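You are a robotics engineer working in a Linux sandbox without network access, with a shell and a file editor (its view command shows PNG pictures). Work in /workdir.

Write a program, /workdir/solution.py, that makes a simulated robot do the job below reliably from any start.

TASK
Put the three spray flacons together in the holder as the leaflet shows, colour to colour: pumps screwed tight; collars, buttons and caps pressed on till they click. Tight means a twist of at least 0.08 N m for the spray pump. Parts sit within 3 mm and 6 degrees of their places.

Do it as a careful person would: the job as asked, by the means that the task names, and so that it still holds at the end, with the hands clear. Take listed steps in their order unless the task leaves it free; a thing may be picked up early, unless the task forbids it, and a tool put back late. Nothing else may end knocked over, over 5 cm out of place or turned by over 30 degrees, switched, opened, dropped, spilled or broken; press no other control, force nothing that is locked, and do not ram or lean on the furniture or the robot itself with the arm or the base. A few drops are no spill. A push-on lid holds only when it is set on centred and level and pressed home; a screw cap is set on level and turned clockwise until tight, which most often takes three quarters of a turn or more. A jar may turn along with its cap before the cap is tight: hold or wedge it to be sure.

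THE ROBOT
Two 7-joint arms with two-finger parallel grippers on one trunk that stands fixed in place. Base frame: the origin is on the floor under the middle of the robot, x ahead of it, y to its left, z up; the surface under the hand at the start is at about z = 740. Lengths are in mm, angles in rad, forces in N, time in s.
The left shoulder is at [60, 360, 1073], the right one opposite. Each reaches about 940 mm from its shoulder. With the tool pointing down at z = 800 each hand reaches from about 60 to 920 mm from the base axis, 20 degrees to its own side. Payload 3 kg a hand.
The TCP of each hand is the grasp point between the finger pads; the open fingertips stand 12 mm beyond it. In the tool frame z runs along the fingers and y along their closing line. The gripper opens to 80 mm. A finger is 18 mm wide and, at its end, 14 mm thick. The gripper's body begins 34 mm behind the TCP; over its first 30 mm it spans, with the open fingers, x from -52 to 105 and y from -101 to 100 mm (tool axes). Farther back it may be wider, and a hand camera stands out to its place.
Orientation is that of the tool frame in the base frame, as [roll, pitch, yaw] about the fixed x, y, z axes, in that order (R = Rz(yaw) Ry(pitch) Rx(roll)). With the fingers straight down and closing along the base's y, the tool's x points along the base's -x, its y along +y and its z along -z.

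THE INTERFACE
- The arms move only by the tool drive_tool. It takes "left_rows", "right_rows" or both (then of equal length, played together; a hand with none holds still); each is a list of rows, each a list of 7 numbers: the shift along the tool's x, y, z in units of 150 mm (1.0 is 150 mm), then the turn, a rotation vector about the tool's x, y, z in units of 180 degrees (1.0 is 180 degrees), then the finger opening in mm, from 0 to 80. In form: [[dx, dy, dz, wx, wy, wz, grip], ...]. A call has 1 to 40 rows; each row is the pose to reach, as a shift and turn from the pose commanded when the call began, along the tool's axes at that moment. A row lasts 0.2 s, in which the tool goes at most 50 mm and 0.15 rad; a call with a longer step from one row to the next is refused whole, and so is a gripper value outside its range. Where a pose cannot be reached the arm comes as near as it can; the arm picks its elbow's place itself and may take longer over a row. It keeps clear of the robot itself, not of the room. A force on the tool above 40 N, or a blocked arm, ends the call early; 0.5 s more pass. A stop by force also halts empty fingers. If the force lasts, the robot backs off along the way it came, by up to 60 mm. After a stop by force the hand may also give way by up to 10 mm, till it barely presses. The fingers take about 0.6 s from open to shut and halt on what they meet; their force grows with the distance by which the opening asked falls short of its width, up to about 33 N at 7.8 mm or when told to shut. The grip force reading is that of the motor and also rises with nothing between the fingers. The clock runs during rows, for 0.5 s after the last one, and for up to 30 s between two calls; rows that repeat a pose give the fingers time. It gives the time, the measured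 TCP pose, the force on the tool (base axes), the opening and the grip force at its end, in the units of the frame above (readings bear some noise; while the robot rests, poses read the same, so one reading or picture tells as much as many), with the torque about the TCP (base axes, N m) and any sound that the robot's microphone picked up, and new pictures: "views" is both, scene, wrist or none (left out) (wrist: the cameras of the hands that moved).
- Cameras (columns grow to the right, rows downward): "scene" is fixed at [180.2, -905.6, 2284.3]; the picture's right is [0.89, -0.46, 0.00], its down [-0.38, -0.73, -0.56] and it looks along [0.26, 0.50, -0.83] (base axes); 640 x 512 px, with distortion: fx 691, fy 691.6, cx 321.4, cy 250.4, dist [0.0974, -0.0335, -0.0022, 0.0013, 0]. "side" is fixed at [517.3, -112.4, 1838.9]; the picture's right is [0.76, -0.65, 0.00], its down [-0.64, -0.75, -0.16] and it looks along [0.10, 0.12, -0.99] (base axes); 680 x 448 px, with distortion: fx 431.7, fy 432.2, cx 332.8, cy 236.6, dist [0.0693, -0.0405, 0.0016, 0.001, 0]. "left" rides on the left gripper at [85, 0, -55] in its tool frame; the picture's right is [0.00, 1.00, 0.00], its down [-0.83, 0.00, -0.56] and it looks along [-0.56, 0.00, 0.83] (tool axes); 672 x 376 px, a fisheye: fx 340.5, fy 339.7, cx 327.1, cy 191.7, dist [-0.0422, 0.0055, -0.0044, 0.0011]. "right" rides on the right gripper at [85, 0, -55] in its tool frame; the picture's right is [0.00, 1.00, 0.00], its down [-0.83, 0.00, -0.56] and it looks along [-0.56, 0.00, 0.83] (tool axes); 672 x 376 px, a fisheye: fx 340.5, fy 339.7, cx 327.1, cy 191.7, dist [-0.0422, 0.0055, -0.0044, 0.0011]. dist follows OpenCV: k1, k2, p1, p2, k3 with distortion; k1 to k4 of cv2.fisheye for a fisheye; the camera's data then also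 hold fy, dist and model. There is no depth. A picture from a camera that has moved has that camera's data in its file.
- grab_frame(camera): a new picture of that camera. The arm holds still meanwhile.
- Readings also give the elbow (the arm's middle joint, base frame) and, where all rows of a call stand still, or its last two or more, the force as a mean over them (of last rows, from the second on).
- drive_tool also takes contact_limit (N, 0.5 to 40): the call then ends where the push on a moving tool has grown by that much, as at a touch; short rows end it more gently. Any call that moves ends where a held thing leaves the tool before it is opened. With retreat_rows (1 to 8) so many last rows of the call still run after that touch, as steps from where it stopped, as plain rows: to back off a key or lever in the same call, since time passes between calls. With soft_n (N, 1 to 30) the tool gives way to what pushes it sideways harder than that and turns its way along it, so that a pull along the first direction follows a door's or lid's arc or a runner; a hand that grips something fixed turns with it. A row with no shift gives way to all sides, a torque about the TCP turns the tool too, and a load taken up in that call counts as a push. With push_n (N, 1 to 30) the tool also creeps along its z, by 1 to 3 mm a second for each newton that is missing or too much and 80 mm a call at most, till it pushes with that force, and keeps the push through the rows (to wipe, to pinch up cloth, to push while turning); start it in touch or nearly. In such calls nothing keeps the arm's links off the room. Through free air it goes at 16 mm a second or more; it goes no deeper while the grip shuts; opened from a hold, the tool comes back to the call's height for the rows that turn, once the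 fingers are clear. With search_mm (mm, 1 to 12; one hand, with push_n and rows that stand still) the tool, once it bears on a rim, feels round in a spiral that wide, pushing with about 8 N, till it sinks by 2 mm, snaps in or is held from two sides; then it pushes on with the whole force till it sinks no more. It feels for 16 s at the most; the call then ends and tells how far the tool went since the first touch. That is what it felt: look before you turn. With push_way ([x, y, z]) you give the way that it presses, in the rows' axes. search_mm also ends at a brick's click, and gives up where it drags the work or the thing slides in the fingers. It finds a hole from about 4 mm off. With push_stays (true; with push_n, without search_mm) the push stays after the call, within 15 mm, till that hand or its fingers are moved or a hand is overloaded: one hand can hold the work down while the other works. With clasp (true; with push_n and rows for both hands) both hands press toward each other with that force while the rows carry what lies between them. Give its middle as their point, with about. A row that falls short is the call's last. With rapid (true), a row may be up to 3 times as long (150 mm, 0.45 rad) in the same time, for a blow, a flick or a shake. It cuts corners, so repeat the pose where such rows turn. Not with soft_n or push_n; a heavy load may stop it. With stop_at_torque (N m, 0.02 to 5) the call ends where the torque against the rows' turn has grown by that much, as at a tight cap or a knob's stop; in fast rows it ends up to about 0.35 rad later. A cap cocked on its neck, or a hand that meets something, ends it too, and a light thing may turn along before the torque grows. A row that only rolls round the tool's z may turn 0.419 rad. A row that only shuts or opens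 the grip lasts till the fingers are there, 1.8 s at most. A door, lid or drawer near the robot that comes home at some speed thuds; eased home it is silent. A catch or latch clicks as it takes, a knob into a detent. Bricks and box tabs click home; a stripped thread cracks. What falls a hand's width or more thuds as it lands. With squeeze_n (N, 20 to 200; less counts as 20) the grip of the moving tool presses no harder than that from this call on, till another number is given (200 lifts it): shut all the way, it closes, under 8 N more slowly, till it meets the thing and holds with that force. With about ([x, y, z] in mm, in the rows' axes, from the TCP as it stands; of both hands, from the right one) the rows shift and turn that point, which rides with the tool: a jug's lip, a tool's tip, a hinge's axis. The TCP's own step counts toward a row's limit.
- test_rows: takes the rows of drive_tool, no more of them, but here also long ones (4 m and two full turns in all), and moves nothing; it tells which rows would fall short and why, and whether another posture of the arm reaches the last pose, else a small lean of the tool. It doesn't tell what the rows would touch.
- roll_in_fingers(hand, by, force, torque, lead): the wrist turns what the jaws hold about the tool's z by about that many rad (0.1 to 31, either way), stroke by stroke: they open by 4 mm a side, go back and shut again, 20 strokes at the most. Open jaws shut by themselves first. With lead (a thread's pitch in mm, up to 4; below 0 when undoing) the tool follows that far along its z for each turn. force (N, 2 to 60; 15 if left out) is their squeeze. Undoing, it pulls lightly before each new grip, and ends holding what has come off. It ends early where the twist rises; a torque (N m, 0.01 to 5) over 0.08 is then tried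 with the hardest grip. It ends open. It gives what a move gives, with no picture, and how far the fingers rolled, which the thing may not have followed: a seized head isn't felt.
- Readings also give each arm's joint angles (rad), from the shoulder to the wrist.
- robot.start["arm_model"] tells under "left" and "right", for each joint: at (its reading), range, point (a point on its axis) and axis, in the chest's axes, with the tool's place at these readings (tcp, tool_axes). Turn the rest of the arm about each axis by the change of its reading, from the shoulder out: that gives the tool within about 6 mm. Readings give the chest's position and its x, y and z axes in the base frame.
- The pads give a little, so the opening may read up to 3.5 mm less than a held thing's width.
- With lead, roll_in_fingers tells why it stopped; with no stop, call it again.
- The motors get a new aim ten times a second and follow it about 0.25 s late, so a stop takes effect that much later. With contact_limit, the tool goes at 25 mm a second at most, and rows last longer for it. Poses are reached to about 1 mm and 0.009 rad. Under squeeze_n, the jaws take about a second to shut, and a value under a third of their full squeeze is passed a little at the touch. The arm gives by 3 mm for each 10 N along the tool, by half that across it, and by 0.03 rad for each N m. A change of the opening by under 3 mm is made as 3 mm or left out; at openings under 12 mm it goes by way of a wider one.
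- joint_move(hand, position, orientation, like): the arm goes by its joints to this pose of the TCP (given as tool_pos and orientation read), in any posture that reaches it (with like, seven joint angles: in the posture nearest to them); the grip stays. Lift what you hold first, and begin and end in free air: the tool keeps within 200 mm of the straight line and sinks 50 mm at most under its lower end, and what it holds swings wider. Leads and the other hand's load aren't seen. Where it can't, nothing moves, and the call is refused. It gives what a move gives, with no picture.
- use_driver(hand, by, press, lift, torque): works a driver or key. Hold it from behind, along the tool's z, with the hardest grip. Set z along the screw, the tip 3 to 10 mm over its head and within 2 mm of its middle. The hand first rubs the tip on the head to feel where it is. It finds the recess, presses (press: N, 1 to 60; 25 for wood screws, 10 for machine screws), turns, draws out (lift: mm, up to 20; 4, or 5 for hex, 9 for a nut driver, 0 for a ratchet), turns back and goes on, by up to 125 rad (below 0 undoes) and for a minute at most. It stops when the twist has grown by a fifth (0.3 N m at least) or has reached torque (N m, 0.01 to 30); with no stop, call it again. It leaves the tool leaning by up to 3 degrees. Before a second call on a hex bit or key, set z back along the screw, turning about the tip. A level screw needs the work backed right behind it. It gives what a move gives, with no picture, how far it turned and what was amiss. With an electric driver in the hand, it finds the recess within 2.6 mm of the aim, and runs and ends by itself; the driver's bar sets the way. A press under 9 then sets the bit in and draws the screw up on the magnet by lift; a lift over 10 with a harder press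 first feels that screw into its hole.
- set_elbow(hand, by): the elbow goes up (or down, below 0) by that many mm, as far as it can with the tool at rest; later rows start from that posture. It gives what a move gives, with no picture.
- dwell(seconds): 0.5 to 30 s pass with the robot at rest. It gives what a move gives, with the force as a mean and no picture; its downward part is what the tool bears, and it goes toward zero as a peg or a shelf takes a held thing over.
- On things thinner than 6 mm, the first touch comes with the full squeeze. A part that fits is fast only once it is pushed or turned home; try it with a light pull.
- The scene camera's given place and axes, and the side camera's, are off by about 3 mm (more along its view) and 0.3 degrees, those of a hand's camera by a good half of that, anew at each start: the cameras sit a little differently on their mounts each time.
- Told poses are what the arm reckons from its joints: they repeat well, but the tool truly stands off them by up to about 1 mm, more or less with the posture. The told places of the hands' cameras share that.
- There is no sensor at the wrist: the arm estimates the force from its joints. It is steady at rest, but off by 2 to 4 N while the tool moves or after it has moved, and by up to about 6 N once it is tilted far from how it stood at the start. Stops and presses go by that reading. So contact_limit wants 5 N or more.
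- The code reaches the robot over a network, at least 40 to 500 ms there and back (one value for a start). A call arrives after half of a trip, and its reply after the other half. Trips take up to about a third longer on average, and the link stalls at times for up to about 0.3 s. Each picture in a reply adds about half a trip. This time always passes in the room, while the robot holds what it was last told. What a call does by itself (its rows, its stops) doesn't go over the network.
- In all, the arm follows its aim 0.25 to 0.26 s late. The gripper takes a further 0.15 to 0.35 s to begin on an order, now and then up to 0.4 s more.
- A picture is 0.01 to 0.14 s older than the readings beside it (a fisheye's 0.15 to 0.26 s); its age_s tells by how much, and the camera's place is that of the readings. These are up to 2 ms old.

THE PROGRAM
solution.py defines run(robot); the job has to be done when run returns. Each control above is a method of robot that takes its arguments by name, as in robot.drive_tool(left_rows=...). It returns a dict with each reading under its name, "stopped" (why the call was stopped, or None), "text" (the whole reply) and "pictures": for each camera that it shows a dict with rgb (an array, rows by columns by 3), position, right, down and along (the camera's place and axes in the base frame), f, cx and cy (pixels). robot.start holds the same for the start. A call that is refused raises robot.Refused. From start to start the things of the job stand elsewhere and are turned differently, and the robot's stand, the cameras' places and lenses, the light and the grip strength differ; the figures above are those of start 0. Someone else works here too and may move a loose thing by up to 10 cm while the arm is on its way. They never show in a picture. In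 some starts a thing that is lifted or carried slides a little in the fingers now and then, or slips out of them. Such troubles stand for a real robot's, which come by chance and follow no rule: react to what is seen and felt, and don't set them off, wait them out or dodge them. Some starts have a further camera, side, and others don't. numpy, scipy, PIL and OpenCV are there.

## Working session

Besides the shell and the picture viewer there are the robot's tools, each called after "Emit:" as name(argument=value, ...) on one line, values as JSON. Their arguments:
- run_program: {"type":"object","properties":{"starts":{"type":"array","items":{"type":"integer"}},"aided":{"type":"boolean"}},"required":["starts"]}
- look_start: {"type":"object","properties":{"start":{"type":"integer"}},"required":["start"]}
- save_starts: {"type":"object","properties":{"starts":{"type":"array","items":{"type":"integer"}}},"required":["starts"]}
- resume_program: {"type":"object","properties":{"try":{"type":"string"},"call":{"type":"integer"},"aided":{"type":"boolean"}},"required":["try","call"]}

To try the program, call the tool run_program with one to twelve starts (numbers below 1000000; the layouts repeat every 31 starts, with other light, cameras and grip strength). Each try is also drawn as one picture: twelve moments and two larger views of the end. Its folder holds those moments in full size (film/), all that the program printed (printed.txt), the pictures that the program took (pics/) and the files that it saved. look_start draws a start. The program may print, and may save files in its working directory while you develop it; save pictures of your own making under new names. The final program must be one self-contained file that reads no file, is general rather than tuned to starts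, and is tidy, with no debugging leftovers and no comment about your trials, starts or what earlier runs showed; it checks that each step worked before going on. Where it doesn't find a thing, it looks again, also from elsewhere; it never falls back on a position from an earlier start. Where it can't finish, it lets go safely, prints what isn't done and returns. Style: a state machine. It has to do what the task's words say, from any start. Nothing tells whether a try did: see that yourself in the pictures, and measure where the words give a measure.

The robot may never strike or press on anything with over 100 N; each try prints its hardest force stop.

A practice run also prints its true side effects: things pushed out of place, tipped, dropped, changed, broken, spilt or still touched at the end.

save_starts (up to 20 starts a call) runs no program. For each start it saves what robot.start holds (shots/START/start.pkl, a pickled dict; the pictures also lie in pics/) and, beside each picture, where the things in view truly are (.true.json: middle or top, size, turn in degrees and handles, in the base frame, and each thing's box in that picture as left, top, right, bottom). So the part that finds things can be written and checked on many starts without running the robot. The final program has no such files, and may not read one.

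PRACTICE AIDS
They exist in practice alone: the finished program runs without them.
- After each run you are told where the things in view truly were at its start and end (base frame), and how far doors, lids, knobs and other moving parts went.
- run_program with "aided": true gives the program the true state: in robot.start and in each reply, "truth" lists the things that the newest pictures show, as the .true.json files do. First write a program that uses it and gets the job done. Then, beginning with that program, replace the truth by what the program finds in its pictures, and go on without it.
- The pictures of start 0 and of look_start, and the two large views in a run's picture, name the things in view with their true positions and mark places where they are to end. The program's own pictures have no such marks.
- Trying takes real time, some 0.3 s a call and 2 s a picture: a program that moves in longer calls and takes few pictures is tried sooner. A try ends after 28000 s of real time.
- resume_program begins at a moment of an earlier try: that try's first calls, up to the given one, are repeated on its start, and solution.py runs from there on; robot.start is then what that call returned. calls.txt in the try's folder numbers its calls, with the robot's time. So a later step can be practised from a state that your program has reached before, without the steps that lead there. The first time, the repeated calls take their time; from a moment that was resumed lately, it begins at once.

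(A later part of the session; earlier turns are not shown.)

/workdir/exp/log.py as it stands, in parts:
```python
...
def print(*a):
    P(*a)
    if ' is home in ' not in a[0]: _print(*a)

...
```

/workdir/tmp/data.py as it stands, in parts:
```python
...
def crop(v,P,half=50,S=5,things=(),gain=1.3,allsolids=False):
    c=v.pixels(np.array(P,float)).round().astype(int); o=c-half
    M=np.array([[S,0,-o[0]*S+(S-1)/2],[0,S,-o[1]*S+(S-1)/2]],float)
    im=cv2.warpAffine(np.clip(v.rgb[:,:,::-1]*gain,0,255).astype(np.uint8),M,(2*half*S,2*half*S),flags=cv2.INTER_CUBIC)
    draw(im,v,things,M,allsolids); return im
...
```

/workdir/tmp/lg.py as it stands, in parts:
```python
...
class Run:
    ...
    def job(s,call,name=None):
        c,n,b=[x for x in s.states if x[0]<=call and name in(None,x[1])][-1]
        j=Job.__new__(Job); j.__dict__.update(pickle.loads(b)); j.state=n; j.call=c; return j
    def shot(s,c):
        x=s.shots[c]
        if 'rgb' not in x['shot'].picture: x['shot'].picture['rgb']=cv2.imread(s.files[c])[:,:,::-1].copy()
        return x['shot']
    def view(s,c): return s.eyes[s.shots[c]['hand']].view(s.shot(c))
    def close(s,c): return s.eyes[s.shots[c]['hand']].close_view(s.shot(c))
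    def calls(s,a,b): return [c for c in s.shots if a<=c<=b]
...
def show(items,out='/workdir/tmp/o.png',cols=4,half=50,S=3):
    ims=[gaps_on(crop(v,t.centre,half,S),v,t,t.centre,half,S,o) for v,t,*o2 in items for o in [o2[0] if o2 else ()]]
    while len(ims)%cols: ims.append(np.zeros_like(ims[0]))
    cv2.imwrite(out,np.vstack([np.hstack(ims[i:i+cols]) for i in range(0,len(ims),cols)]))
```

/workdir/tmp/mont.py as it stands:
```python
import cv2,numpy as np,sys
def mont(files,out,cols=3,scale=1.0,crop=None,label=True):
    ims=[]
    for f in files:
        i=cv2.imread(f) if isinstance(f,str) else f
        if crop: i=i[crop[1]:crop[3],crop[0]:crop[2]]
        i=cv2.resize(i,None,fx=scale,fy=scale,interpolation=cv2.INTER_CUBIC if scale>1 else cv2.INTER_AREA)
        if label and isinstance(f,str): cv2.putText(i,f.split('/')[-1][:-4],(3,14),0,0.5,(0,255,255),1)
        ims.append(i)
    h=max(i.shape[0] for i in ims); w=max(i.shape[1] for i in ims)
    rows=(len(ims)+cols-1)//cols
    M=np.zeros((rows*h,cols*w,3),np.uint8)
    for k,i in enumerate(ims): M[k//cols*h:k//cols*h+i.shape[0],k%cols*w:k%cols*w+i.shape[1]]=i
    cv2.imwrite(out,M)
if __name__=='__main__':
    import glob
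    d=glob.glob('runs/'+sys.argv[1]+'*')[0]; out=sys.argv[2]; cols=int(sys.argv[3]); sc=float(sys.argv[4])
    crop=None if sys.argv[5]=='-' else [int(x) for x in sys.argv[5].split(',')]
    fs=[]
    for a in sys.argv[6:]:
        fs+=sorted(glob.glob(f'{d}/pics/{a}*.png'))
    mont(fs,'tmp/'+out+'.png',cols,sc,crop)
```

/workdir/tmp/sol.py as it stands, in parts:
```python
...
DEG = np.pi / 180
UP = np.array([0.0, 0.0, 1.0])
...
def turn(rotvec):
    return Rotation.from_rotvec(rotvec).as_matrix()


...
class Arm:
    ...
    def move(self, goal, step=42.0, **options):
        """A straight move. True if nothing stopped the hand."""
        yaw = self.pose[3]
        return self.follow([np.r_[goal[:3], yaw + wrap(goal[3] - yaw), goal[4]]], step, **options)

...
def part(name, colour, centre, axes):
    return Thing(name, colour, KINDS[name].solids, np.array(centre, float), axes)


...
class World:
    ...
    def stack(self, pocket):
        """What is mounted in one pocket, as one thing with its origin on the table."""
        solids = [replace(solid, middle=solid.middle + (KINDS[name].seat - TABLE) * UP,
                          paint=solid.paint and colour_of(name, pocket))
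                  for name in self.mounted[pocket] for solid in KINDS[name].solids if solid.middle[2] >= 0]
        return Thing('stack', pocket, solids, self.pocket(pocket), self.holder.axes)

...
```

```bash
cd /workdir && grep -n "" runs/020_start21/log.txt | sed -n 2,110p | grep -v " 11  ->\| 14  ->\|  plan\|PICK\|MOUNT\|AIM" | cut -c1-190; cat runs/020_start21/printed.txt
```

```text
2:[19 26]   update 15s missing [] holder [776.6  49.6 738.2] 38 0.66
3:[19 26]       red flacon [735.8 338.4 778.5] ax[0. 0. 1.] sc0.78 ce0.12
4:[19 26]       green flacon [663.7 331.1 778.4] ax[0. 0. 1.] sc0.64 ce0.12
5:[19 26]       blue flacon [763.1 399.2 778.5] ax[0. 0. 1.] sc0.72 ce0.12
6:[19 26]       white pump [827.  332.1 811.9] ax[0. 0. 1.] sc0.57 ce0.12
7:[19 26]       white pump [834.4 401.7 812.1] ax[0. 0. 1.] sc0.58 ce0.12
8:[19 26]       white pump [842.4 471.5 811.6] ax[0. 0. 1.] sc0.54 ce0.12
9:[19 26]       gold collar [ 909.9 -160.5  746.6] ax[0. 0. 1.] sc0.89 ce0.13
10:[19 26]       gold collar [ 724.6 -156.1  753. ] ax[0. 0. 1.] sc0.89 ce0.18
11:[19 26]       gold collar [ 744.4 -202.   753.1] ax[0. 0. 1.] sc0.91 ce0.18
12:[19 26]       black button [ 748.7 -251.1  751.6] ax[0. 0. 1.] sc0.95 ce0.17
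13:[19 26]       black button [ 860.8 -181.5  751.3] ax[0. 0. 1.] sc0.92 ce0.16
14:[19 26]       black button [ 808.  -156.4  750.8] ax[-0.07 -1.   -0.  ] sc0.56 ce0.00
15:[19 26]       red cap [ 674.6 -308.8  760.4] ax[ 0.54 -0.84  0.01] sc0.79 ce0.01
16:[19 26]       green cap [ 822.  -157.4  759.6] ax[0.98 0.2  0.01] sc0.82 ce0.02
17:[19 26]       blue cap [ 588.4 -253.   754.4] ax[-0.48  0.88 -0.01] sc0.90 ce0.03
19:[19 26] APPROACH blue blue flacon j3 0.4
20:[24 51]   seen blue flacon [765.4 398.8 780.4] ax[0. 0. 1.] sc0.61 ce0.12 moved [ 2.3 -0.4  1.8]  ERR[ 0.4 -1.2  2.9] tilt0
23:[27 58]     l 12 contac=7.0 -> [765.3 398.4 805.1] F [ 1.8 -0.3 -0.2] Mz 0.11 w 38.7  
24:[28 59]     l 1 squeez=200.0 -> [765.4 398.4 805.3] F [ 1.6 -0.3  0.4] Mz 0.11 w 30.0  
26:[34 72]   holder [776.4  50.3 740.2] 37.8 sc0.86 moved [-0.2  0.8  2.1]  ERR[-0.6 -0.7  0.2] tilt0
27:[34 72]   in hand blue flacon [-8.8 -0.1 24. ] ax[ 0.31  0.   -0.95] sc0.54 ce0.12 shift [-0.3 -0.1 -0.4] turn [ 0.1  0.3 -0.1]
28:[34 72]   placing (833.4 100.9 803.7 | -142 -18) goal [832.6 100.3 778.2] base-pocket [0. 0.]
30:[36 76]     l 6 contac=7.0 -> [833.5 100.8 827.1] F [ 0.4 -0.5 -1.1] Mz 0.12 w 30.0  
31:[37 79]     l 14 contac=7.0 -> [833.8 101.8 805. ] F [0.6 2.  0.3] Mz 0.29 w 30.0  
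32:[38 80]     l 3 push_n=7.0 -> [833.7 101.7 805. ] F [0.6 2.7 6.4] Mz 0.29 w 30.0  
33:[40 84] CHECK blue blue flacon j3 0.4
34:[45 89]   holder [776.6  50.3 739.7] 37.8 sc0.89 moved [ 0.2 -0.  -0.5]  ERR[-0.4 -0.7 -0.3] tilt0
35:[45 89]   seen blue flacon [832.7 100.9 779.3] ax[0. 0. 1.] sc0.58 ce0.12 moved [-0.1 -0.3 -0.1]  ERR[0.7 0.9 1.8] tilt0
36:[45 89]   HEIGHT 1.65
37:[45 89] PUSH_HOME blue blue flacon j3 0.4
38:[48 97]     l 12 contac=7.0 -> [836.5 103.2 825.4] F [-1.   0.6  3.1] Mz 0.26 w 15.0  
39:[49 100]     l 10 push_n=6.0 soft_n=3 -> [836.5 103.4 825.3] F [-1.8  1.1  5.8] Mz 0.21 w 15.0  
40:[50 102] CHECK blue blue flacon j3 0.4
41:[55 107]   holder [777.4  51.1 740.4] 37.8 sc0.87 moved [0.7 0.8 0.7]  ERR[0.4 0.1 0.4] tilt0
42:[55 107]   seen blue flacon [833.4 101.  780.3] ax[0. 0. 1.] sc0.61 ce0.12 moved [0.7 0.1 1. ]  ERR[0.4 1.  2.8] tilt0
43:[55 107]   HEIGHT 1.88
44:[55 107] PUSH_HOME blue blue flacon j3 0.4
45:[58 114]     l 12 contac=7.0 -> [837.1 103.5 825. ] F [-0.2 -0.8  1.5] Mz 0.19 w 15.0  
46:[59 116]     l 10 push_n=6.0 soft_n=3 -> [837.2 103.4 824.8] F [-2.3  0.2  6.4] Mz 0.19 w 15.0  
47:[60 118] CHECK blue blue flacon j3 0.4
48:[65 124]   holder [777.4  50.8 740.7] 37.7 sc0.88 moved [ 0.1 -0.3  0.3]  ERR[ 0.4 -0.2  0.7] tilt0
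49:[65 124]   seen blue flacon [833.5 101.1 780.8] ax[0. 0. 1.] sc0.64 ce0.12 moved [0.1 0.1 0.6]  ERR[0.5 1.1 3.3] tilt0
50:[65 124]   HEIGHT 2.13
51:[65 124] PUSH_HOME blue blue flacon j3 0.4
52:[68 130]     l 12 contac=7.0 -> [837.8 103.7 825.3] F [0.9 0.5 1. ] Mz 0.26 w 15.6  
53:[69 133]     l 10 push_n=6.0 soft_n=3 -> [837.9 103.6 825.2] F [-0.3  1.4  5.5] Mz 0.26 w 15.9  
55:[70 135] APPROACH green green flacon j3 0.4
56:[75 141]   seen None moved  
57:[75 141] TROUBLE approach 75: the green flacon is not where it was.
58:[75 141] RECOVER green  j3 0.3
59:[76 144] SURVEY green  j3 0.4
60:[95 171]   update 6s missing [] holder [776.9  49.2 738.2] 38 0.61
62:[95 171] APPROACH green green flacon j3 0.4
63:[100 187]   seen green flacon [665.4 332.4 780.5] ax[0. 0. 1.] sc0.39 ce0.12 moved [1.3 1.3 2.4]  ERR[0.4 0.4 3. ] tilt0
66:[103 194]     l 11 contac=7.0 -> [665.1 332.2 811.5] F [-0.4 -1.9  1.4] Mz 0.24 w 39.0  
67:[104 196]     l 1 squeez=200.0 -> [665.1 332.2 811.5] F [-0.3 -2.   1.5] Mz 0.23 w 29.7  
69:[110 204]   holder [777.4  51.3 740.3] 37.8 sc0.92 moved [0.5 2.1 2.1]  ERR[0.4 0.3 0.3] tilt0
70:[110 204]   in hand green flacon [-9.3  0.1 38. ] ax[ 0.23  0.   -0.97] sc0.49 ce0.12 shift [-2.8  0.1  6.7] turn [-0.  -1.5  0. ]
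71:[110 204]   placing (774.4 55.5 817.5 | -142 -14) goal [774.3  55.3 778.3] base-pocket [0. 0.]
73:[112 208]     l 6 contac=7.0 -> [774.8  55.6 840.5] F [ 0.4 -2.   0.5] Mz 0.3 w 29.7  
74:[113 211]     l 14 contac=7.0 -> [773.9  54.8 818.3] F [-1.3 -2.5  2.8] Mz 0.21 w 29.7  
75:[114 212]     l 3 push_n=7.0 -> [773.8  54.9 818.3] F [-0.5 -2.5  5.6] Mz 0.2 w 29.7  
76:[116 216] CHECK green green flacon j3 0.3
77:[121 221]   holder [777.4  51.1 740.2] 37.7 sc0.94 moved [-0.  -0.2 -0.1]  ERR[0.4 0.1 0.2] tilt0
78:[121 221]   seen green flacon [774.9  55.4 779.8] ax[0. 0. 1.] sc0.51 ce0.12 moved [1.1 1.  0.6]  ERR[-0.1  0.4  2.3] tilt0
79:[121 221]   HEIGHT 1.57
80:[121 221] PUSH_HOME green green flacon j3 0.4
81:[124 229]     l 12 contac=7.0 -> [781.   60.  823.7] F [-0.1 -0.6  4.6] Mz 0.19 w 15.3  
82:[125 231]     l 10 push_n=6.0 soft_n=3 -> [781.   60.  823.7] F [-0.6 -0.2  6.3] Mz 0.19 w 15.3  
83:[126 233] CHECK green green flacon j3 0.4
84:[131 238]   holder [777.4  50.9 740. ] 37.7 sc0.95 moved [ 0.1 -0.3 -0.3]  ERR[ 0.4 -0.1 -0. ] tilt0
85:[131 238]   seen green flacon [775.2  54.9 779.4] ax[0. 0. 1.] sc0.55 ce0.12 moved [ 0.2 -0.5 -0.4]  ERR[0.2 0.9 1.9] tilt0
86:[131 238]   HEIGHT 1.48
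87:[131 238] PUSH_HOME green green flacon j3 0.4
88:[134 246]     l 12 contac=7.0 -> [781.5  59.5 824.1] F [-0.9 -0.1  2.2] Mz 0.23 w 15.0 STOP  the force on the tool changed by as much as was asked; the commanded  
89:[135 248]     l 10 push_n=6.0 soft_n=3 -> [781.5  59.5 824. ] F [-2.6  0.6  7.1] Mz 0.22 w 15.3  
91:[136 250] APPROACH red red flacon j3 0.4
92:[142 261]   seen red flacon [736.7 337.4 780.5] ax[0. 0. 1.] sc0.58 ce0.12 moved [ 0.6 -0.9  2.2]  ERR[-0.3 -1.6  3. ] tilt0
95:[145 268]     l 13 contac=7.0 -> [736.8 337.4 798.6] F [ 0.  -0.4  0.4] Mz 0.3 w 39.0  
96:[146 269]     l 1 squeez=200.0 -> [736.6 337.5 798.6] F [-0.4  0.5  0.8] Mz 0.21 w 30.0  
98:[152 280]   holder [777.2  51.4 740.4] 37.8 sc0.95 moved [-0.2  0.5  0.5]  ERR[0.2 0.4 0.4] tilt0
99:[152 280]   in hand red flacon [-1.6  0.  21.4] ax[ 0.02 -0.   -1.  ] sc0.70 ce0.12 shift [-1.6  0.   2.3] turn [-0.  -0.8  0. ]
100:[152 280]   placing (715.9 10.3 799.9 | -142 -1) goal [714.8   9.4 778.4] base-pocket [0. 0.]
102:[154 284]     l 6 contac=7.0 -> [716.1  10.2 823.1] F [ 0.6 -1.  -1.5] Mz 0.25 w 30.0  
103:[155 288]     l 14 contac=7.0 -> [715.1  10.1 800.2] F [-1.1 -3.8  1.3] Mz 0.32 w 30.0  
104:[156 289]     l 3 push_n=7.0 -> [715.5   9.7 799. ] F [ 0.1 -4.5  4.6] Mz 0.2 w 30.0  
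105:[158 292] CHECK red red flacon j3 0.4
106:[163 298]   holder [777.4  51.1 740.7] 37.7 sc0.96 moved [ 0.2 -0.3  0.2]  ERR[0.4 0.1 0.7] tilt0
107:[163 298]   seen red flacon [716.    9.6 780. ] ax[0. 0. 1.] sc0.66 ce0.12 moved [1.5 0.9 2.5]  ERR[1.  0.6 2.5] tilt0
108:[163 298]   HEIGHT 1.37
109:[163 298] PUSH_HOME red red flacon j3 0.4
110:[166 303]     l 12 contac=7.0 -> [716.5   9.4 833.5] F [0.7 0.7 1.3] Mz 0.13 w 15.3 STOP  the force on the tool changed by as much as was asked; the commanded  
TROUBLE approach 75: the green flacon is not where it was.
TROUBLE aim 507: the left hand was stopped (stopped in row 6 (left hand): the held thing left the tool; the commanded pose is now the measured one).
TROUBLE recover 507: the gold collar is not between the fingers.
Not done: flacon (green pocket), pump (green pocket), collar (green pocket), collar (blue pocket), button (green pocket), button (blue pocket), cap (green pocket), cap (blue pocket).
```

```bash
cd /workdir/tmp && cat data.py | head -40; cat > q4.py <<'E'
from lg import *
r=Run('020_start21')
items=[]
for a,b,col in((20,24,'blue'),(71,75,'green'),(61,65,'blue'),(137,142,'red')):
    for c in r.calls(a,b):
        t=[x for x in r.shots[c]['truth'] if x['name']==col+' flacon'][0]
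        th=part('flacon',col,np.array(t['centre'])-5.5*UP,turn(t['yaw']*DEG*UP)); print(c,t)
        items.append((r.view(c),th))
show(items,half=80,S=3,cols=4)
E
python q4.py | cut -c1-250
```

```text
import pickle,numpy as np,cv2,sys,glob
sys.path.insert(0,'/workdir/tmp')
from sol import *
from mont import mont
np.set_printoptions(precision=2,suppress=True,linewidth=200)
RUNS=['016_start6','017_start9','017_start25','017_start3']
def load(r):
    d=pickle.load(open(f'/workdir/runs/{r}/data.pkl','rb')); d['eyes']={}
    for h in('left','right'):
        L=[l for l in d['log'] if l['hand']==h]
        for l in L: l['shot']=Shot(l['pic'],l['place'],l['axes'],l['width'])
        e=d['eyes'][h]=Eye([l['shot'] for l in L[:4]])
        for l in L: l['view']=e.view(l['shot'])
    return d
def crop(v,P,half=50,S=5,things=(),gain=1.3,allsolids=False):
    c=v.pixels(np.array(P,float)).round().astype(int); o=c-half
    M=np.array([[S,0,-o[0]*S+(S-1)/2],[0,S,-o[1]*S+(S-1)/2]],float)
    im=cv2.warpAffine(np.clip(v.rgb[:,:,::-1]*gain,0,255).astype(np.uint8),M,(2*half*S,2*half*S),flags=cv2.INTER_CUBIC)
    draw(im,v,things,M,allsolids); return im
def draw(im,v,things,M=np.eye(3)[:2],allsolids=False,col=(0,255,255),r=1):
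    for t in things:
        for b in t.solids:
            if not(b.paint or allsolids): continue
            P,n=v.outline(t,b,2.5)
            for u in v.pixels(P): cv2.circle(im,tuple((M@np.r_[u,1]).round().astype(int)),r,col,-1)
22 {'name': 'blue flacon', 'centre': [765.0, 400.0, 783.0], 'size': [46.0, 30.0, 75.0], 'yaw': 87.0, 'tilt': 0, 'foot_top_z': [746.0, 821.0]}
24 {'name': 'blue flacon', 'centre': [765.0, 400.0, 783.0], 'size': [46.0, 30.0, 75.0], 'yaw': 87.0, 'tilt': 0, 'foot_top_z': [746.0, 821.0]}
73 {'name': 'green flacon', 'centre': [665.0, 332.0, 783.0], 'size': [46.0, 30.0, 75.0], 'yaw': 87.0, 'tilt': 0, 'foot_top_z': [746.0, 821.0]}
75 {'name': 'green flacon', 'centre': [665.0, 332.0, 783.0], 'size': [46.0, 30.0, 75.0], 'yaw': 87.0, 'tilt': 0, 'foot_top_z': [746.0, 821.0]}
63 {'name': 'blue flacon', 'centre': [833.0, 100.0, 783.0], 'size': [46.0, 30.0, 75.0], 'yaw': -143.0, 'tilt': 0, 'foot_top_z': [746.0, 821.0]}
65 {'name': 'blue flacon', 'centre': [833.0, 100.0, 783.0], 'size': [46.0, 30.0, 75.0], 'yaw': -143.0, 'tilt': 0, 'foot_top_z': [746.0, 821.0]}
140 {'name': 'red flacon', 'centre': [737.0, 339.0, 783.0], 'size': [46.0, 30.0, 75.0], 'yaw': -150.0, 'tilt': 0, 'foot_top_z': [746.0, 821.0]}
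142 {'name': 'red flacon', 'centre': [737.0, 339.0, 783.0], 'size': [46.0, 30.0, 75.0], 'yaw': -150.0, 'tilt': 0, 'foot_top_z': [746.0, 821.0]}
```

View /workdir/tmp/o.png

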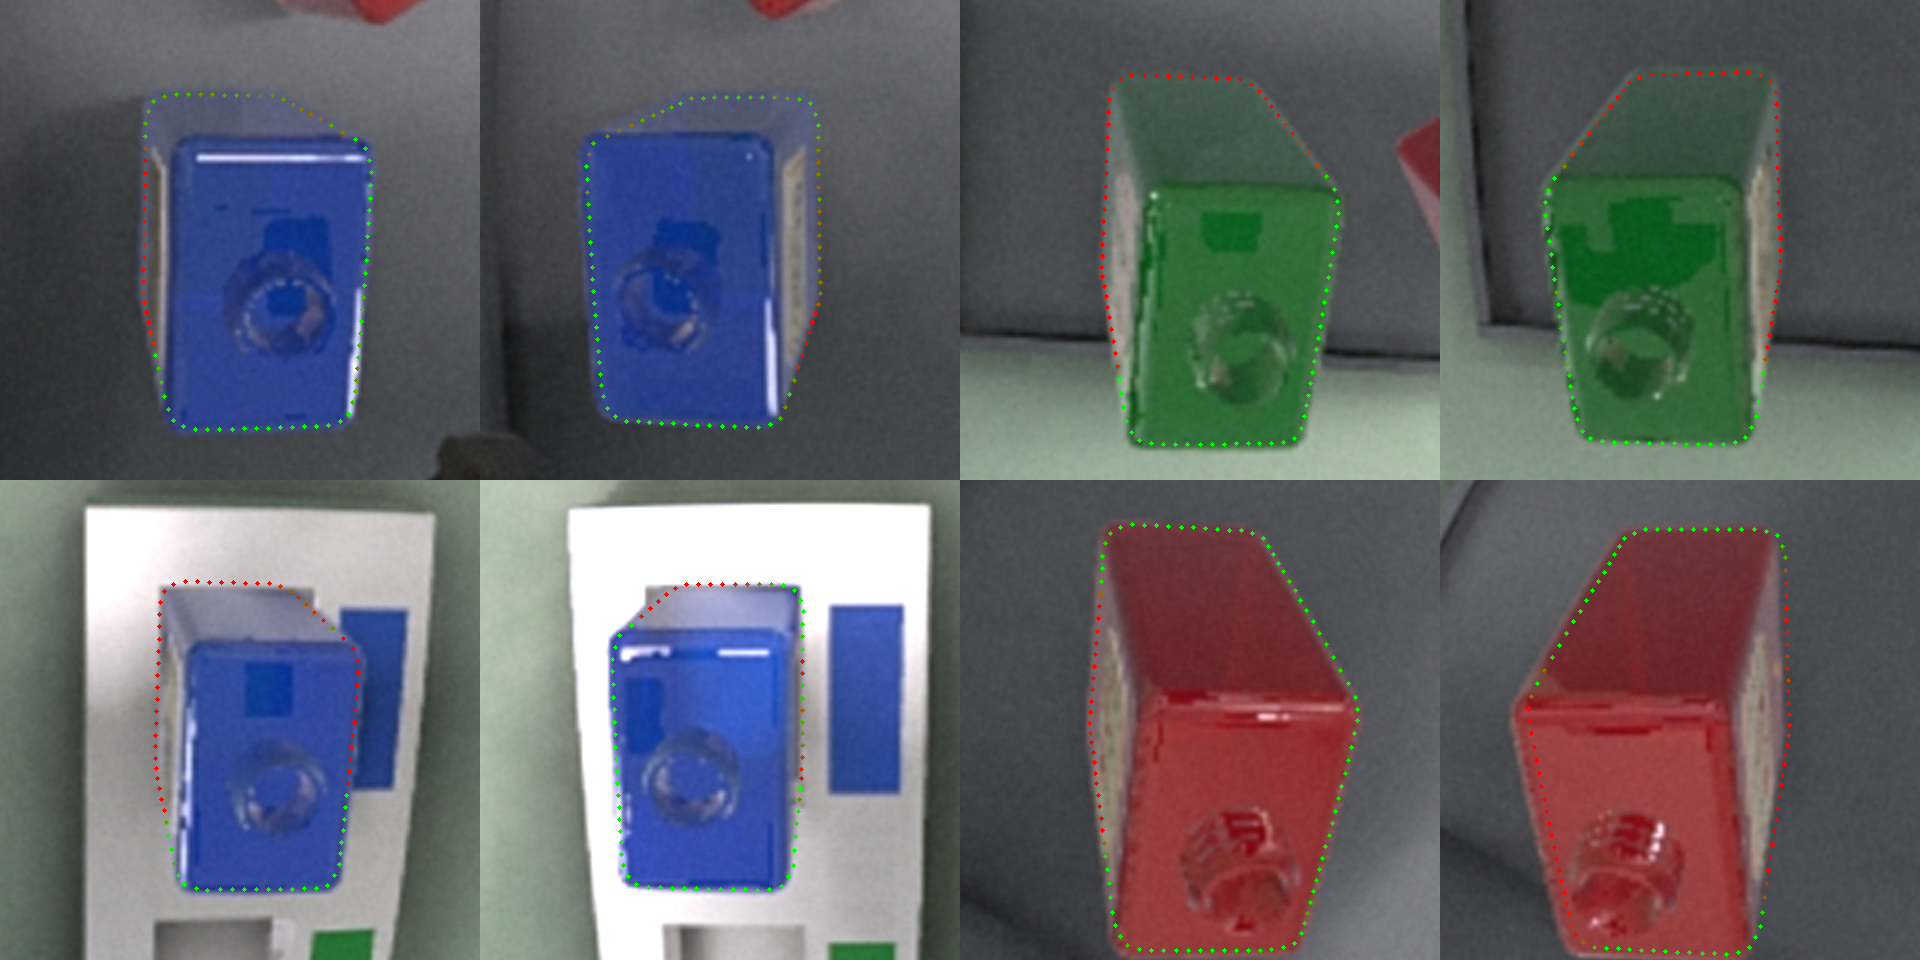

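```bash
cd /workdir && grep -n "STOP" runs/020_start21/log.txt | grep -v "changed by as much" | cut -c1-220; grep -n "" runs/020_start28/log.txt | awk -F'[][ ]' '$2>=330' | grep -v " 11  ->\| 14  ->" | cut -c1-190 | head -50; echo; sed -n 2,18p runs/020_start28/log.txt | cut -c1-150
```

```text
370:[507 937]     l 13  -> [ 739.9 -103.6  892.2] F [0.7 1.  1.3] Mz -0.01 w 0.0 STOP  the held thing left the tool; the commanded pose is now the measured  
405:[569 1056]     r 10 push_n=28 soft_n=3 -> [718.6   7.1 822.4] F [1.5 0.8 1.9] Mz -0.05 w 23.1 STOP  the force on the tool passed its limit at 40 N (the readings are from HEARD snap
272:[330 802] The black button is home in the red pocket.
273:[330 802]   plan right (852.8 -177.5 755.7 | -0 18) -> (747.2 122.4 844.2 | 36 18) w13 cost 1.1  0.9s
274:[330 802] APPROACH green black button j3 -0.1
275:[337 818]   seen black button [ 853.2 -177.   746.2] ax[0. 0. 1.] sc0.94 ce0.30 moved [0.4 0.5 0. ]  ERR[ 0.2  0.  -0.8] tilt0
276:[337 818]   plan right (853.2 -177.0 755.7 | -0 18) -> (747.2 122.4 844.2 | 36 18) w13 cost 1.1  0.9s
277:[337 818] PICK green black button j3 0.2
278:[340 825]     r 8 contac=7.0 -> [ 853.1 -177.8  755.7] F [0.5 2.5 0.1] Mz -0.11 w 21.3  
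279:[341 826]     r 1 squeez=200.0 -> [ 853.1 -177.8  755.8] F [ 0.5  2.5 -0.1] Mz -0.1 w 0.0  
280:[341 826] TROUBLE pick 341: the black button is not between the fingers.
281:[341 826] RECOVER green black button j3 0.1
282:[342 829] SURVEY green black button j3 0.2
283:[364 865]   update 4s missing [] holder [749.5 126.  739.3] 142 0.53
284:[364 865]   plan None
285:[364 865]   plan None
286:[364 865]   plan None
287:[364 865]   plan None
288:[364 865]   plan None
289:[364 865]   plan None
290:[364 865]   plan None
291:[364 865]   plan None
292:[364 865]   plan None
293:[364 865]   plan None
294:[364 865] INSPECT red red cap j3 0.3
295:[368 885]   seen red cap [865.2 -52.1 754.6] ax[-0.54  0.84 -0.02] sc0.87 ce0.09 moved [0.8 1.4 0.4]  ERR[ 1.2 -0.1 -0.4] tilt90
296:[368 885]   plan right (865.3 -51.8 761.7 | 33 30) -> (551.3 119.3 763.6 | -170 -0) w38 cost 12.2 BENCH 2.0s
297:[368 885] APPROACH red red cap j3 0.3
298:[372 893]   seen red cap [864.4 -52.7 754.8] ax[-0.58  0.82  0.  ] sc0.61 ce0.09 moved [-0.8 -0.6  0.2]  ERR[ 0.4 -0.7 -0.2] tilt90
299:[372 893]   plan right (858.8 -56.7 756.4 | 35 27) -> (560.1 120.9 762.4 | -170 -3) w38 cost 12.0 BENCH 1.9s
300:[372 893] PICK red red cap j3 0.0
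301:[375 902]     r 11 contac=7.0 -> [858.7 -57.6 756.6] F [1.3 3.1 0.7] Mz -0.11 w 47.1  
302:[376 904]     r 1 squeez=200.0 -> [858.3 -56.9 756.8] F [1.1 3.1 0.8] Mz -0.06 w 37.2  
303:[378 907] SET_DOWN red red cap j3 0.0
304:[381 917]     r 7 contac=7.0 -> [560.6 120.5 760.1] F [0.2 1.5 3.2] Mz -0.05 w 37.2  
305:[383 920]   plan left (557.9 104.6 757.8 | -80 -48) -> (804.9 78.5 843.5 | -83 42) w30 cost 3.0  0.6s
306:[383 920] APPROACH red red cap j3 0.4
307:[389 936]   seen red cap [557.9 120.4 753.7] ax[ 0.17 -0.98  0.01] sc0.78 ce0.09 moved [ 2.7  0.9 -1. ]  ERR[-0.1  0.4 -1.3] tilt90
308:[389 936]   plan left (560.6 105.5 756.9 | -80 -47) -> (804.9 78.5 843.5 | -83 42) w30 cost 3.0  0.5s
309:[389 936] PICK red red cap j3 0.4
310:[392 944]     l 11 contac=7.0 -> [560.9 105.2 756.8] F [-3.1 -2.5 -0.3] Mz -0.27 w 38.8  
311:[393 945]     l 1 squeez=200.0 -> [560.9 105.2 756.9] F [-3.1 -2.4 -0.3] Mz -0.3 w 28.5  
312:[394 947] AIM red red cap j3 0.4
313:[398 954]   holder [749.8 126.4 739.9] 141.9 sc0.44 moved [0.3 0.4 0.6]  ERR[-0.2 -0.6 -0.1] tilt0
314:[398 954]   in hand red cap [ 8.6  0.1 13. ] ax[-0.69 -0.01 -0.73] sc0.79 ce0.09 shift [ 0.5  0.1 -0.6] turn [-0.   1.5  0. ]
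315:[398 954]   placing (805.4 79.0 844.0 | -83 43) goal [805.8  76.4 828.6] base-pocket [0.1 0.3]
316:[398 954] MOUNT red red cap j3 1.0
317:[400 960]     l 8 contac=7.0 -> [805.7  78.7 862.9] F [-1.8  0.5  0. ] Mz 0.38 w 28.5  
318:[401 962]     l 11 contac=7.0 -> [805.2  78.5 847. ] F [-1.4  1.3  0.5] Mz 0.2 w 28.5  
319:[402 964]     l 3 push_n=7.0 -> [805.9  78.8 845.3] F [-2.1  0.4  7.6] Mz 0.32 w 28.5  
320:[403 967]     l 10 push_n=24 soft_n=3 -> [805.7  79.  844.4] F [-3.3  0.5 24.2] Mz 0.27 w 28.5  HEARD snap
321:[405 971] The red cap is home in the red pocket.

[20 32]   update 17s missing [] holder [751.3 126.2 739.8] 142 0.66
[20 32]       red flacon [737.7 372.1 777.3] ax[0. 0. 1.] sc0.75 ce0.12
[20 32]       green flacon [729.  525.3 777.2] ax[0. 0. 1.] sc0.61 ce0.12
[20 32]       blue flacon [670.6 459.7 777.7] ax[0. 0. 1.] sc0.74 ce0.12
[20 32]       white pump [818.  378.9 811.7] ax[0. 0. 1.] sc0.61 ce0.12
[20 32]       white pump [810.5 448.3 811.8] ax[0. 0. 1.] sc0.61 ce0.12
[20 32]       white pump [803.  518.2 811.6] ax[0. 0. 1.] sc0.61 ce0.12
[20 32]       gold collar [ 801.7 -259.8  753.7] ax[0. 0. 1.] sc0.90 ce0.16
[20 32]       gold collar [ 740.6 -179.4  753.7] ax[0. 0. 1.] sc0.89 ce0.18
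[20 32]       gold collar [ 587.9 -320.1  747.3] ax[0. 0. 1.] sc0.71 ce0.20
[20 32]       black button [ 634.3 -110.6  752. ] ax[0. 0. 1.] sc0.86 ce0.17
[20 32]       black button [ 852.8 -177.5  746.2] ax[0. 0. 1.] sc0.93 ce0.10
[20 32]       black button [ 530.8 -237.8  746.3] ax[0.97 0.23 0.01] sc0.95 ce0.00
[20 32]       red cap [864.2 -53.4 754.3] ax[-0.54  0.84 -0.02] sc0.80 ce0.01
[20 32]       green cap [ 766.6 -325.5  754.4] ax[0.95 0.32 0.  ] sc0.63 ce0.02
[20 32]       blue cap [ 859.  -305.4  753.7] ax[ 0.89 -0.45 -0.  ] sc0.80 ce0.01
[20 32]   plan left (737.7 372.1 802.9 | -63 6) -> (807.1 75.9 803.4 | -38 6) w30 cost 0.9  0.1s
```

```bash
cd /workdir && grep -n "" runs/020_start3/log.txt | awk -F'[][ ]' '($2>=400 && $2<=460) || ($2>=555 && $2<=600)' | grep -v " 11  ->\| 14  ->" | cut -c1-190
```

```text
302:[402 910]   seen black button [ 697.1 -472.5  746.6] ax[-0.57 -0.82  0.  ] sc0.63 ce0.23 moved [0.8 1.4 0.9]  ERR[ 0.1  0.5 -0.4] tilt90
303:[402 910]   plan right (691.8 -480.2 753.9 | 55 -6) -> (604.1 23.2 756.1 | 100 -6) w13 cost 15.0 BENCH 2.8s
304:[402 910] APPROACH blue black button j3 0.3
305:[406 919]   seen black button [ 697.5 -472.4  745.8] ax[-0.55 -0.83  0.01] sc0.71 ce0.37 moved [ 0.4  0.1 -0.8]  ERR[ 0.5  0.6 -1.2] tilt90
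306:[406 919]   plan right (692.3 -480.2 752.3 | 56 -1) -> (604.1 23.2 755.2 | 100 -0) w13 cost 13.9 BENCH 2.9s
307:[406 919] PICK blue black button j3 -0.1
308:[409 928]     r 8 contac=7.0 -> [ 692.6 -480.   752.5] F [-0.9 -0.8 -1.3] Mz -0.03 w 21.6  
309:[410 930]     r 1 squeez=200.0 -> [ 692.6 -480.   752.6] F [-0.8 -0.8 -1.3] Mz -0.03 w 12.0  
310:[412 933] SET_DOWN blue black button j3 -0.1
311:[414 940]     r 8 contac=7.0 -> [603.9  22.8 753. ] F [-0.7 -0.6 -1.4] Mz -0.05 w 12.0  
312:[416 944]   plan left (603.3 26.5 755.6 | -80 -42) -> (767.0 97.1 840.2 | -102 48) w13 cost 6.1  3.3s
313:[416 944] APPROACH blue black button j3 0.2
314:[422 960]   seen black button [603.   32.  746.2] ax[ 0.19 -0.98  0.  ] sc0.95 ce0.37 moved [ 0.7  0.2 -0.1]  ERR[0.  1.  0.2] tilt90
315:[422 960]   plan left (604.0 26.7 755.6 | -79 -42) -> (767.0 97.1 840.2 | -102 48) w13 cost 6.1  2.7s
316:[422 960] PICK blue black button j3 0.4
317:[425 970]     l 8 contac=7.0 -> [604.2  26.2 755.6] F [-2.  -0.2  2.2] Mz -0.26 w 21.9  
318:[426 972]     l 1 squeez=200.0 -> [604.3  26.3 755.6] F [-2.  -0.1  2. ] Mz -0.29 w 12.0  
319:[427 973] AIM blue black button j3 0.4
320:[431 981]   holder [773.2  12.9 739.4] 93.1 sc0.49 moved [-1.  -0.4  0.6]  ERR[-0.8  0.9 -0.6] tilt0
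321:[431 981]   in hand black button [-5.4 -0.  13. ] ax[-0.68  0.   -0.73] sc0.99 ce0.37 shift [-3.5 -0.   2.2] turn [ 0. -5. -0.]
322:[431 981]   placing (766.8 100.2 841.3 | -102 43) goal [764.1  87.6 835.5] base-pocket [-0.1  0.1]
323:[431 981] MOUNT blue black button j3 1.0
324:[433 986]     l 6 contac=7.0 -> [766.4  99.9 849.5] F [-0.8  2.6 -1.9] Mz 0.42 w 12.0  
325:[434 988]     l 7 contac=7.0 -> [767.2 100.7 847.9] F [-0.4  2.  -2. ] Mz 0.5 w 12.0 STOP  the force on the tool changed by as much as was asked; the commanded  
326:[435 989]     l 3 push_n=7.0 -> [767.4 100.6 847.7] F [-1.3  3.4  7.6] Mz 0.47 w 12.0  
327:[436 1006]     l 10 push_n=13 search=3 -> [765.8  99.5 847.9] F [-0.4  3.   4.5] Mz 0.43 w 12.0  
328:[437 1007] AIM blue black button j3 0.9
329:[441 1011]   holder [773.2  12.7 739.6] 93.1 sc0.50 moved [ 0.  -0.3  0.2]  ERR[-0.8  0.7 -0.4] tilt0
330:[441 1011]   in hand black button [-5.4  0.  13. ] ax[-0.69  0.   -0.73] sc0.98 ce0.37 shift [ 0.   0.  -0.1] turn [ 0.   0.3 -0. ]
331:[441 1011]   placing (766.5 99.6 841.2 | -102 43) goal [763.9  87.  835.5] base-pocket [-0.3 -0.3]
332:[441 1011] MOUNT blue black button j3 0.9
333:[443 1016]     l 6 contac=7.0 -> [767.2  99.1 848.7] F [-1.5  1.6 -1.9] Mz 0.65 w 12.0  
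334:[444 1018]     l 7 contac=7.0 -> [767.3  99.5 848. ] F [-1.5  1.6 -1.7] Mz 0.48 w 12.0 STOP  the force on the tool changed by as much as was asked; the commanded  
335:[445 1020]     l 3 push_n=7.0 -> [768.   99.5 847.6] F [-3.5  1.8  8.5] Mz 0.45 w 12.0  
336:[446 1036]     l 10 push_n=13 search=3 -> [766.8 100.8 847.7] F [-1.  -0.5  5.6] Mz 0.52 w 12.0  
337:[447 1038] AIM blue black button j3 0.9
338:[451 1042]   holder [773.6  13.4 739.8] 93.2 sc0.50 moved [0.4 0.7 0.2]  ERR[-0.4  1.4 -0.2] tilt0
339:[451 1042]   in hand black button [-5.4  0.  13. ] ax[-0.69  0.   -0.73] sc0.98 ce0.37 shift [-0.  0.  0.] turn [ 0.  -0.1 -0. ]
340:[451 1042]   placing (766.9 100.7 841.4 | -102 43) goal [764.4  88.1 835.7] base-pocket [-0.   0.1]
341:[451 1042] MOUNT blue black button j3 0.9
342:[453 1046]     l 6 contac=7.0 -> [767.  100.7 849.7] F [-1.3  2.6 -1.7] Mz 0.6 w 12.0  
343:[454 1049]     l 7 contac=7.0 -> [767.5 100.1 847.9] F [-1.   3.1 -1.7] Mz 0.46 w 12.0 STOP  the force on the tool changed by as much as was asked; the commanded  
344:[455 1050]     l 3 push_n=7.0 -> [767.9 100.5 847.7] F [-2.4  2.5  7.2] Mz 0.55 w 12.0  
345:[456 1067]     l 10 push_n=13 search=3 -> [767.3 102.1 848. ] F [-2.  -0.8  4.3] Mz 0.57 w 12.0  
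346:[457 1068] TROUBLE mount 457: the black button does not go on to its seat.
347:[457 1068] RECOVER blue black button j3 0.9
348:[460 1076]     l 6 contac=7.0 -> [604.3  26.7 758.7] F [-3.2 -1.6  2.3] Mz -0.3 w 11.4 STOP  the force on the tool changed by as much as was asked; the commanded  
403:[557 1275]   seen green cap [603.3 -80.8 751.8] ax[ 0.17  0.98 -0.  ] sc0.67 ce0.70 moved [ 1.  -0.8 -2.7]  ERR[ 0.3 -0.8 -2.2] tilt90
404:[557 1275]   plan right (606.0 -65.8 756.6 | 80 -48) -> (766.1 13.6 843.3 | -12 42) w30 cost 3.9  0.8s
405:[557 1275] PICK green green cap j3 -0.3
406:[560 1282]     r 11 contac=7.0 -> [605.8 -65.1 756.5] F [-0.3  0.1 -1.4] Mz 0.18 w 39.6  
407:[561 1283]     r 1 squeez=200.0 -> [605.8 -65.1 756.6] F [-0.3  0.1 -1.5] Mz 0.17 w 28.5  
408:[563 1286] AIM green green cap j3 -0.3
409:[568 1296]   holder [773.9  12.6 739.8] 92.8 sc0.50 moved [-0.1 -0.6  0.7]  ERR[-0.1  0.6 -0.2] tilt0
410:[568 1296]   in hand green cap [ 8.5  0.  12.9] ax[-0.69  0.   -0.73] sc0.70 ce0.70 shift [ 0.1  0.  -0.9] turn [ 0.   1.1 -0. ]
411:[568 1296]   placing (766.1 12.8 843.7 | -12 43) goal [768.7  12.3 828.5] base-pocket [-0.3 -0.1]
412:[568 1296] MOUNT green green cap j3 -0.9
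413:[570 1301]     r 9 contac=7.0 -> [765.8  12.8 862.4] F [-1.8 -2.1 -2.4] Mz 0.15 w 28.5  
414:[571 1304]     r 11 contac=7.0 -> [765.8  13.1 846.4] F [-1.4 -1.3 -2.4] Mz 0.05 w 28.5  
415:[572 1305]     r 3 push_n=7.0 -> [766.2  13.  843.7] F [-3.8 -4.9  7.8] Mz 0.14 w 28.5  HEARD snap
416:[573 1308]     r 10 push_n=24 soft_n=3 -> [766.4  13.  843.4] F [-2.6 -4.4 25.1] Mz 0.08 w 28.5  
417:[575 1312] The green cap is home in the green pocket.
418:[575 1312] INSPECT blue blue cap j3 -0.8
419:[580 1325]   seen blue cap [ 826.8 -273.9  760.2] ax[-0.53 -0.85 -0.  ] sc0.70 ce0.23 moved [ 1.7  1.7 -1. ]  ERR[ 0.8  1.1 -0.8] tilt90
420:[580 1325]   plan right (818.7 -286.8 763.1 | 58 30) -> (762.5 88.7 844.0 | 153 -60) w30 cost 4.6  0.7s
421:[580 1325] APPROACH blue blue cap j3 0.2
422:[584 1330]   seen blue cap [ 826.3 -274.4  760.7] ax[-0.53 -0.85  0.  ] sc0.70 ce0.56 moved [-0.4 -0.5  0.5]  ERR[ 0.3  0.6 -0.3] tilt90
423:[584 1330]   plan right (818.3 -287.2 763.7 | 58 30) -> (762.5 88.7 844.0 | 153 -60) w30 cost 4.5  0.7s
424:[584 1330] PICK blue blue cap j3 0.3
425:[587 1338]     r 11 contac=7.0 -> [ 818.1 -287.5  763.6] F [-1.7 -2.3 -1.4] Mz -0.08 w 39.6  
426:[588 1339]     r 1 squeez=200.0 -> [ 818.2 -287.4  763.8] F [-2.8 -2.9 -1.7] Mz -0.12 w 28.5  
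427:[589 1341] AIM blue blue cap j3 0.3
428:[594 1350]   holder [774.9  12.8 739.1] 93.2 sc0.56 moved [ 1.   0.2 -0.7]  ERR[ 0.9  0.8 -0.9] tilt0
429:[594 1350]   in hand blue cap [-13.5   0.1  11.3] ax[ 0.88 -0.   -0.47] sc0.75 ce0.56 shift [-1.6  0.1  1.1] turn [ 0.  -1.8  0. ]
430:[594 1350] TROUBLE aim 594: the blue cap cannot be put in place as it is held.
431:[594 1350] RECOVER blue blue cap j3 -0.3
432:[597 1360]     r 6 contac=7.0 -> [ 818.3 -287.   764.4] F [-1.3 -2.3 -1.3] Mz -0.06 w 28.5  
433:[600 1365] SURVEY blue blue cap j3 0.2
```

```bash
cd /workdir && grep -n "" runs/020_start3/log.txt | awk -F'[][ ]' '($2>=460 && $2<=512)' | cut -c1-190; cd tmp; cat > q5.py <<'E'
from lg import *
r=Run('020_start3')
for c in r.calls(428,452):
    j=r.job(c+3,'mount'); s=r.shot(c); h=j.held
    print(c,s.place+s.axes@h.centre,[(t['centre'],t['tilt']) for t in r.shots[c]['truth'] if 'button' in t['name'] and t['centre'][2]>850],[(t['centre']) for t in r.shots[c]['truth'] if 'collar' in t['name']])
ims=[]
for c in r.calls(428,442):
    j=r.job(c+3,'mount'); ims.append(crop(r.close(c),j.held.centre,60,4,[j.held]))
for c in r.calls(428,442):
    j=r.job(c+3,'mount'); ims.append(crop(r.view(c),j.move.goal.centre,60,4,[j.world.stack('blue')]))
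cv2.imwrite('o.png',np.vstack([np.hstack(ims[:4]),np.hstack(ims[4:])]))
E
python q5.py
```

```text
348:[460 1076]     l 6 contac=7.0 -> [604.3  26.7 758.7] F [-3.2 -1.6  2.3] Mz -0.3 w 11.4 STOP  the force on the tool changed by as much as was asked; the commanded  
349:[463 1082] SURVEY blue black button j3 0.3
350:[485 1117]   update 5s missing [] holder [773.9  11.9 739.5] 93 0.44
351:[485 1117] INSPECT blue black button j3 0.3
352:[488 1130]   seen black button [603.2  31.8 744.8] ax[-0.21  0.97 -0.08] sc0.91 ce0.02 moved [-0.1 -0.7 -0.9]  ERR[ 0.2 -1.2 -1.2] tilt90
353:[490 1132]   seen black button [603.3  31.5 744.7] ax[ 0.19 -0.98  0.08] sc0.94 ce0.08 moved [ 0.1 -0.3 -0.1]  ERR[ 0.3 -1.5 -1.3] tilt90
354:[490 1132]   plan left (604.2 26.9 754.6 | -79 -38) -> (766.8 95.4 840.9 | -102 48) w13 cost 5.4  1.0s
355:[490 1132] APPROACH blue black button j3 0.3
356:[494 1139]   seen black button [603.2  33.4 746.3] ax[ 0.2  -0.98 -0.  ] sc0.92 ce0.08 moved [-0.   1.9  1.5]  ERR[0.2 0.4 0.3] tilt90
357:[494 1139]   plan left (604.3 28.1 755.6 | -78 -42) -> (766.9 95.7 840.9 | -102 48) w13 cost 6.2  3.6s
358:[494 1139] PICK blue black button j3 -0.3
359:[497 1149]     l 8 contac=7.0 -> [604.7  28.1 755.3] F [-2.4 -0.7  2.5] Mz -0.33 w 21.6  
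360:[498 1150]     l 1 squeez=200.0 -> [604.7  28.1 755.5] F [-2.5 -0.6  2.6] Mz -0.35 w 12.0  
361:[499 1152] AIM blue black button j3 -0.3
362:[503 1160]   holder [773.5  11.9 739.1] 93.4 sc0.46 moved [-0.5 -0.1 -0.4]  ERR[-0.5 -0.1 -0.9] tilt0
363:[503 1160]   in hand black button [-2.7  0.  10.3] ax[-0.72 -0.   -0.69] sc0.99 ce0.08 shift [-0.6  0.  -0.3] turn [ 0.  -1.6 -0. ]
364:[503 1160]   placing (765.9 95.5 840.2 | -101 46) goal [764.1  86.4 835.1] base-pocket [ 0.  -0.1]
365:[503 1160] MOUNT blue black button j3 0.2
366:[505 1164]     l 6 contac=7.0 -> [766.1  95.6 848.6] F [-2.1  3.4 -1.5] Mz 0.63 w 12.0  
367:[506 1167]     l 7 contac=7.0 -> [766.5  95.4 842.9] F [-2.2  2.2 -0.9] Mz 0.68 w 12.0  
368:[507 1168]     l 3 push_n=7.0 -> [766.2  95.1 841.3] F [-2.7  2.1  5.1] Mz 0.69 w 12.0  HEARD snap
369:[508 1171]     l 10 push_n=13 soft_n=3 -> [767.   95.  841.4] F [-4.5  2.8 12.5] Mz 0.64 w 12.0  
370:[510 1174] The black button is home in the blue pocket.
371:[510 1174] INSPECT red red cap j3 0.2
429 [737.43 115.88 889.6 ] [([738.0, 119.0, 889.0], 4)] [[769.0, 13.0, 818.0], [764.0, 87.0, 818.0], [773.0, -62.0, 818.0]]
431 [800.53 102.98 889.  ] [([801.0, 106.0, 888.0], 4)] [[769.0, 13.0, 818.0], [764.0, 87.0, 818.0], [773.0, -62.0, 818.0]]
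439 [737.44 117.67 891.89] [([738.0, 121.0, 891.0], 1)] [[769.0, 13.0, 818.0], [764.0, 87.0, 818.0], [773.0, -62.0, 818.0]]
441 [799.58 104.89 890.88] [([800.0, 108.0, 890.0], 1)] [[769.0, 13.0, 818.0], [764.0, 87.0, 818.0], [773.0, -62.0, 818.0]]
449 [737.29 117.09 891.27] [([738.0, 120.0, 890.0], 1)] [[769.0, 13.0, 818.0], [764.0, 87.0, 818.0], [774.0, -62.0, 818.0]]
451 [800.06 103.39 890.47] [([800.0, 107.0, 890.0], 1)] [[769.0, 13.0, 818.0], [764.0, 87.0, 818.0], [774.0, -62.0, 818.0]]
```

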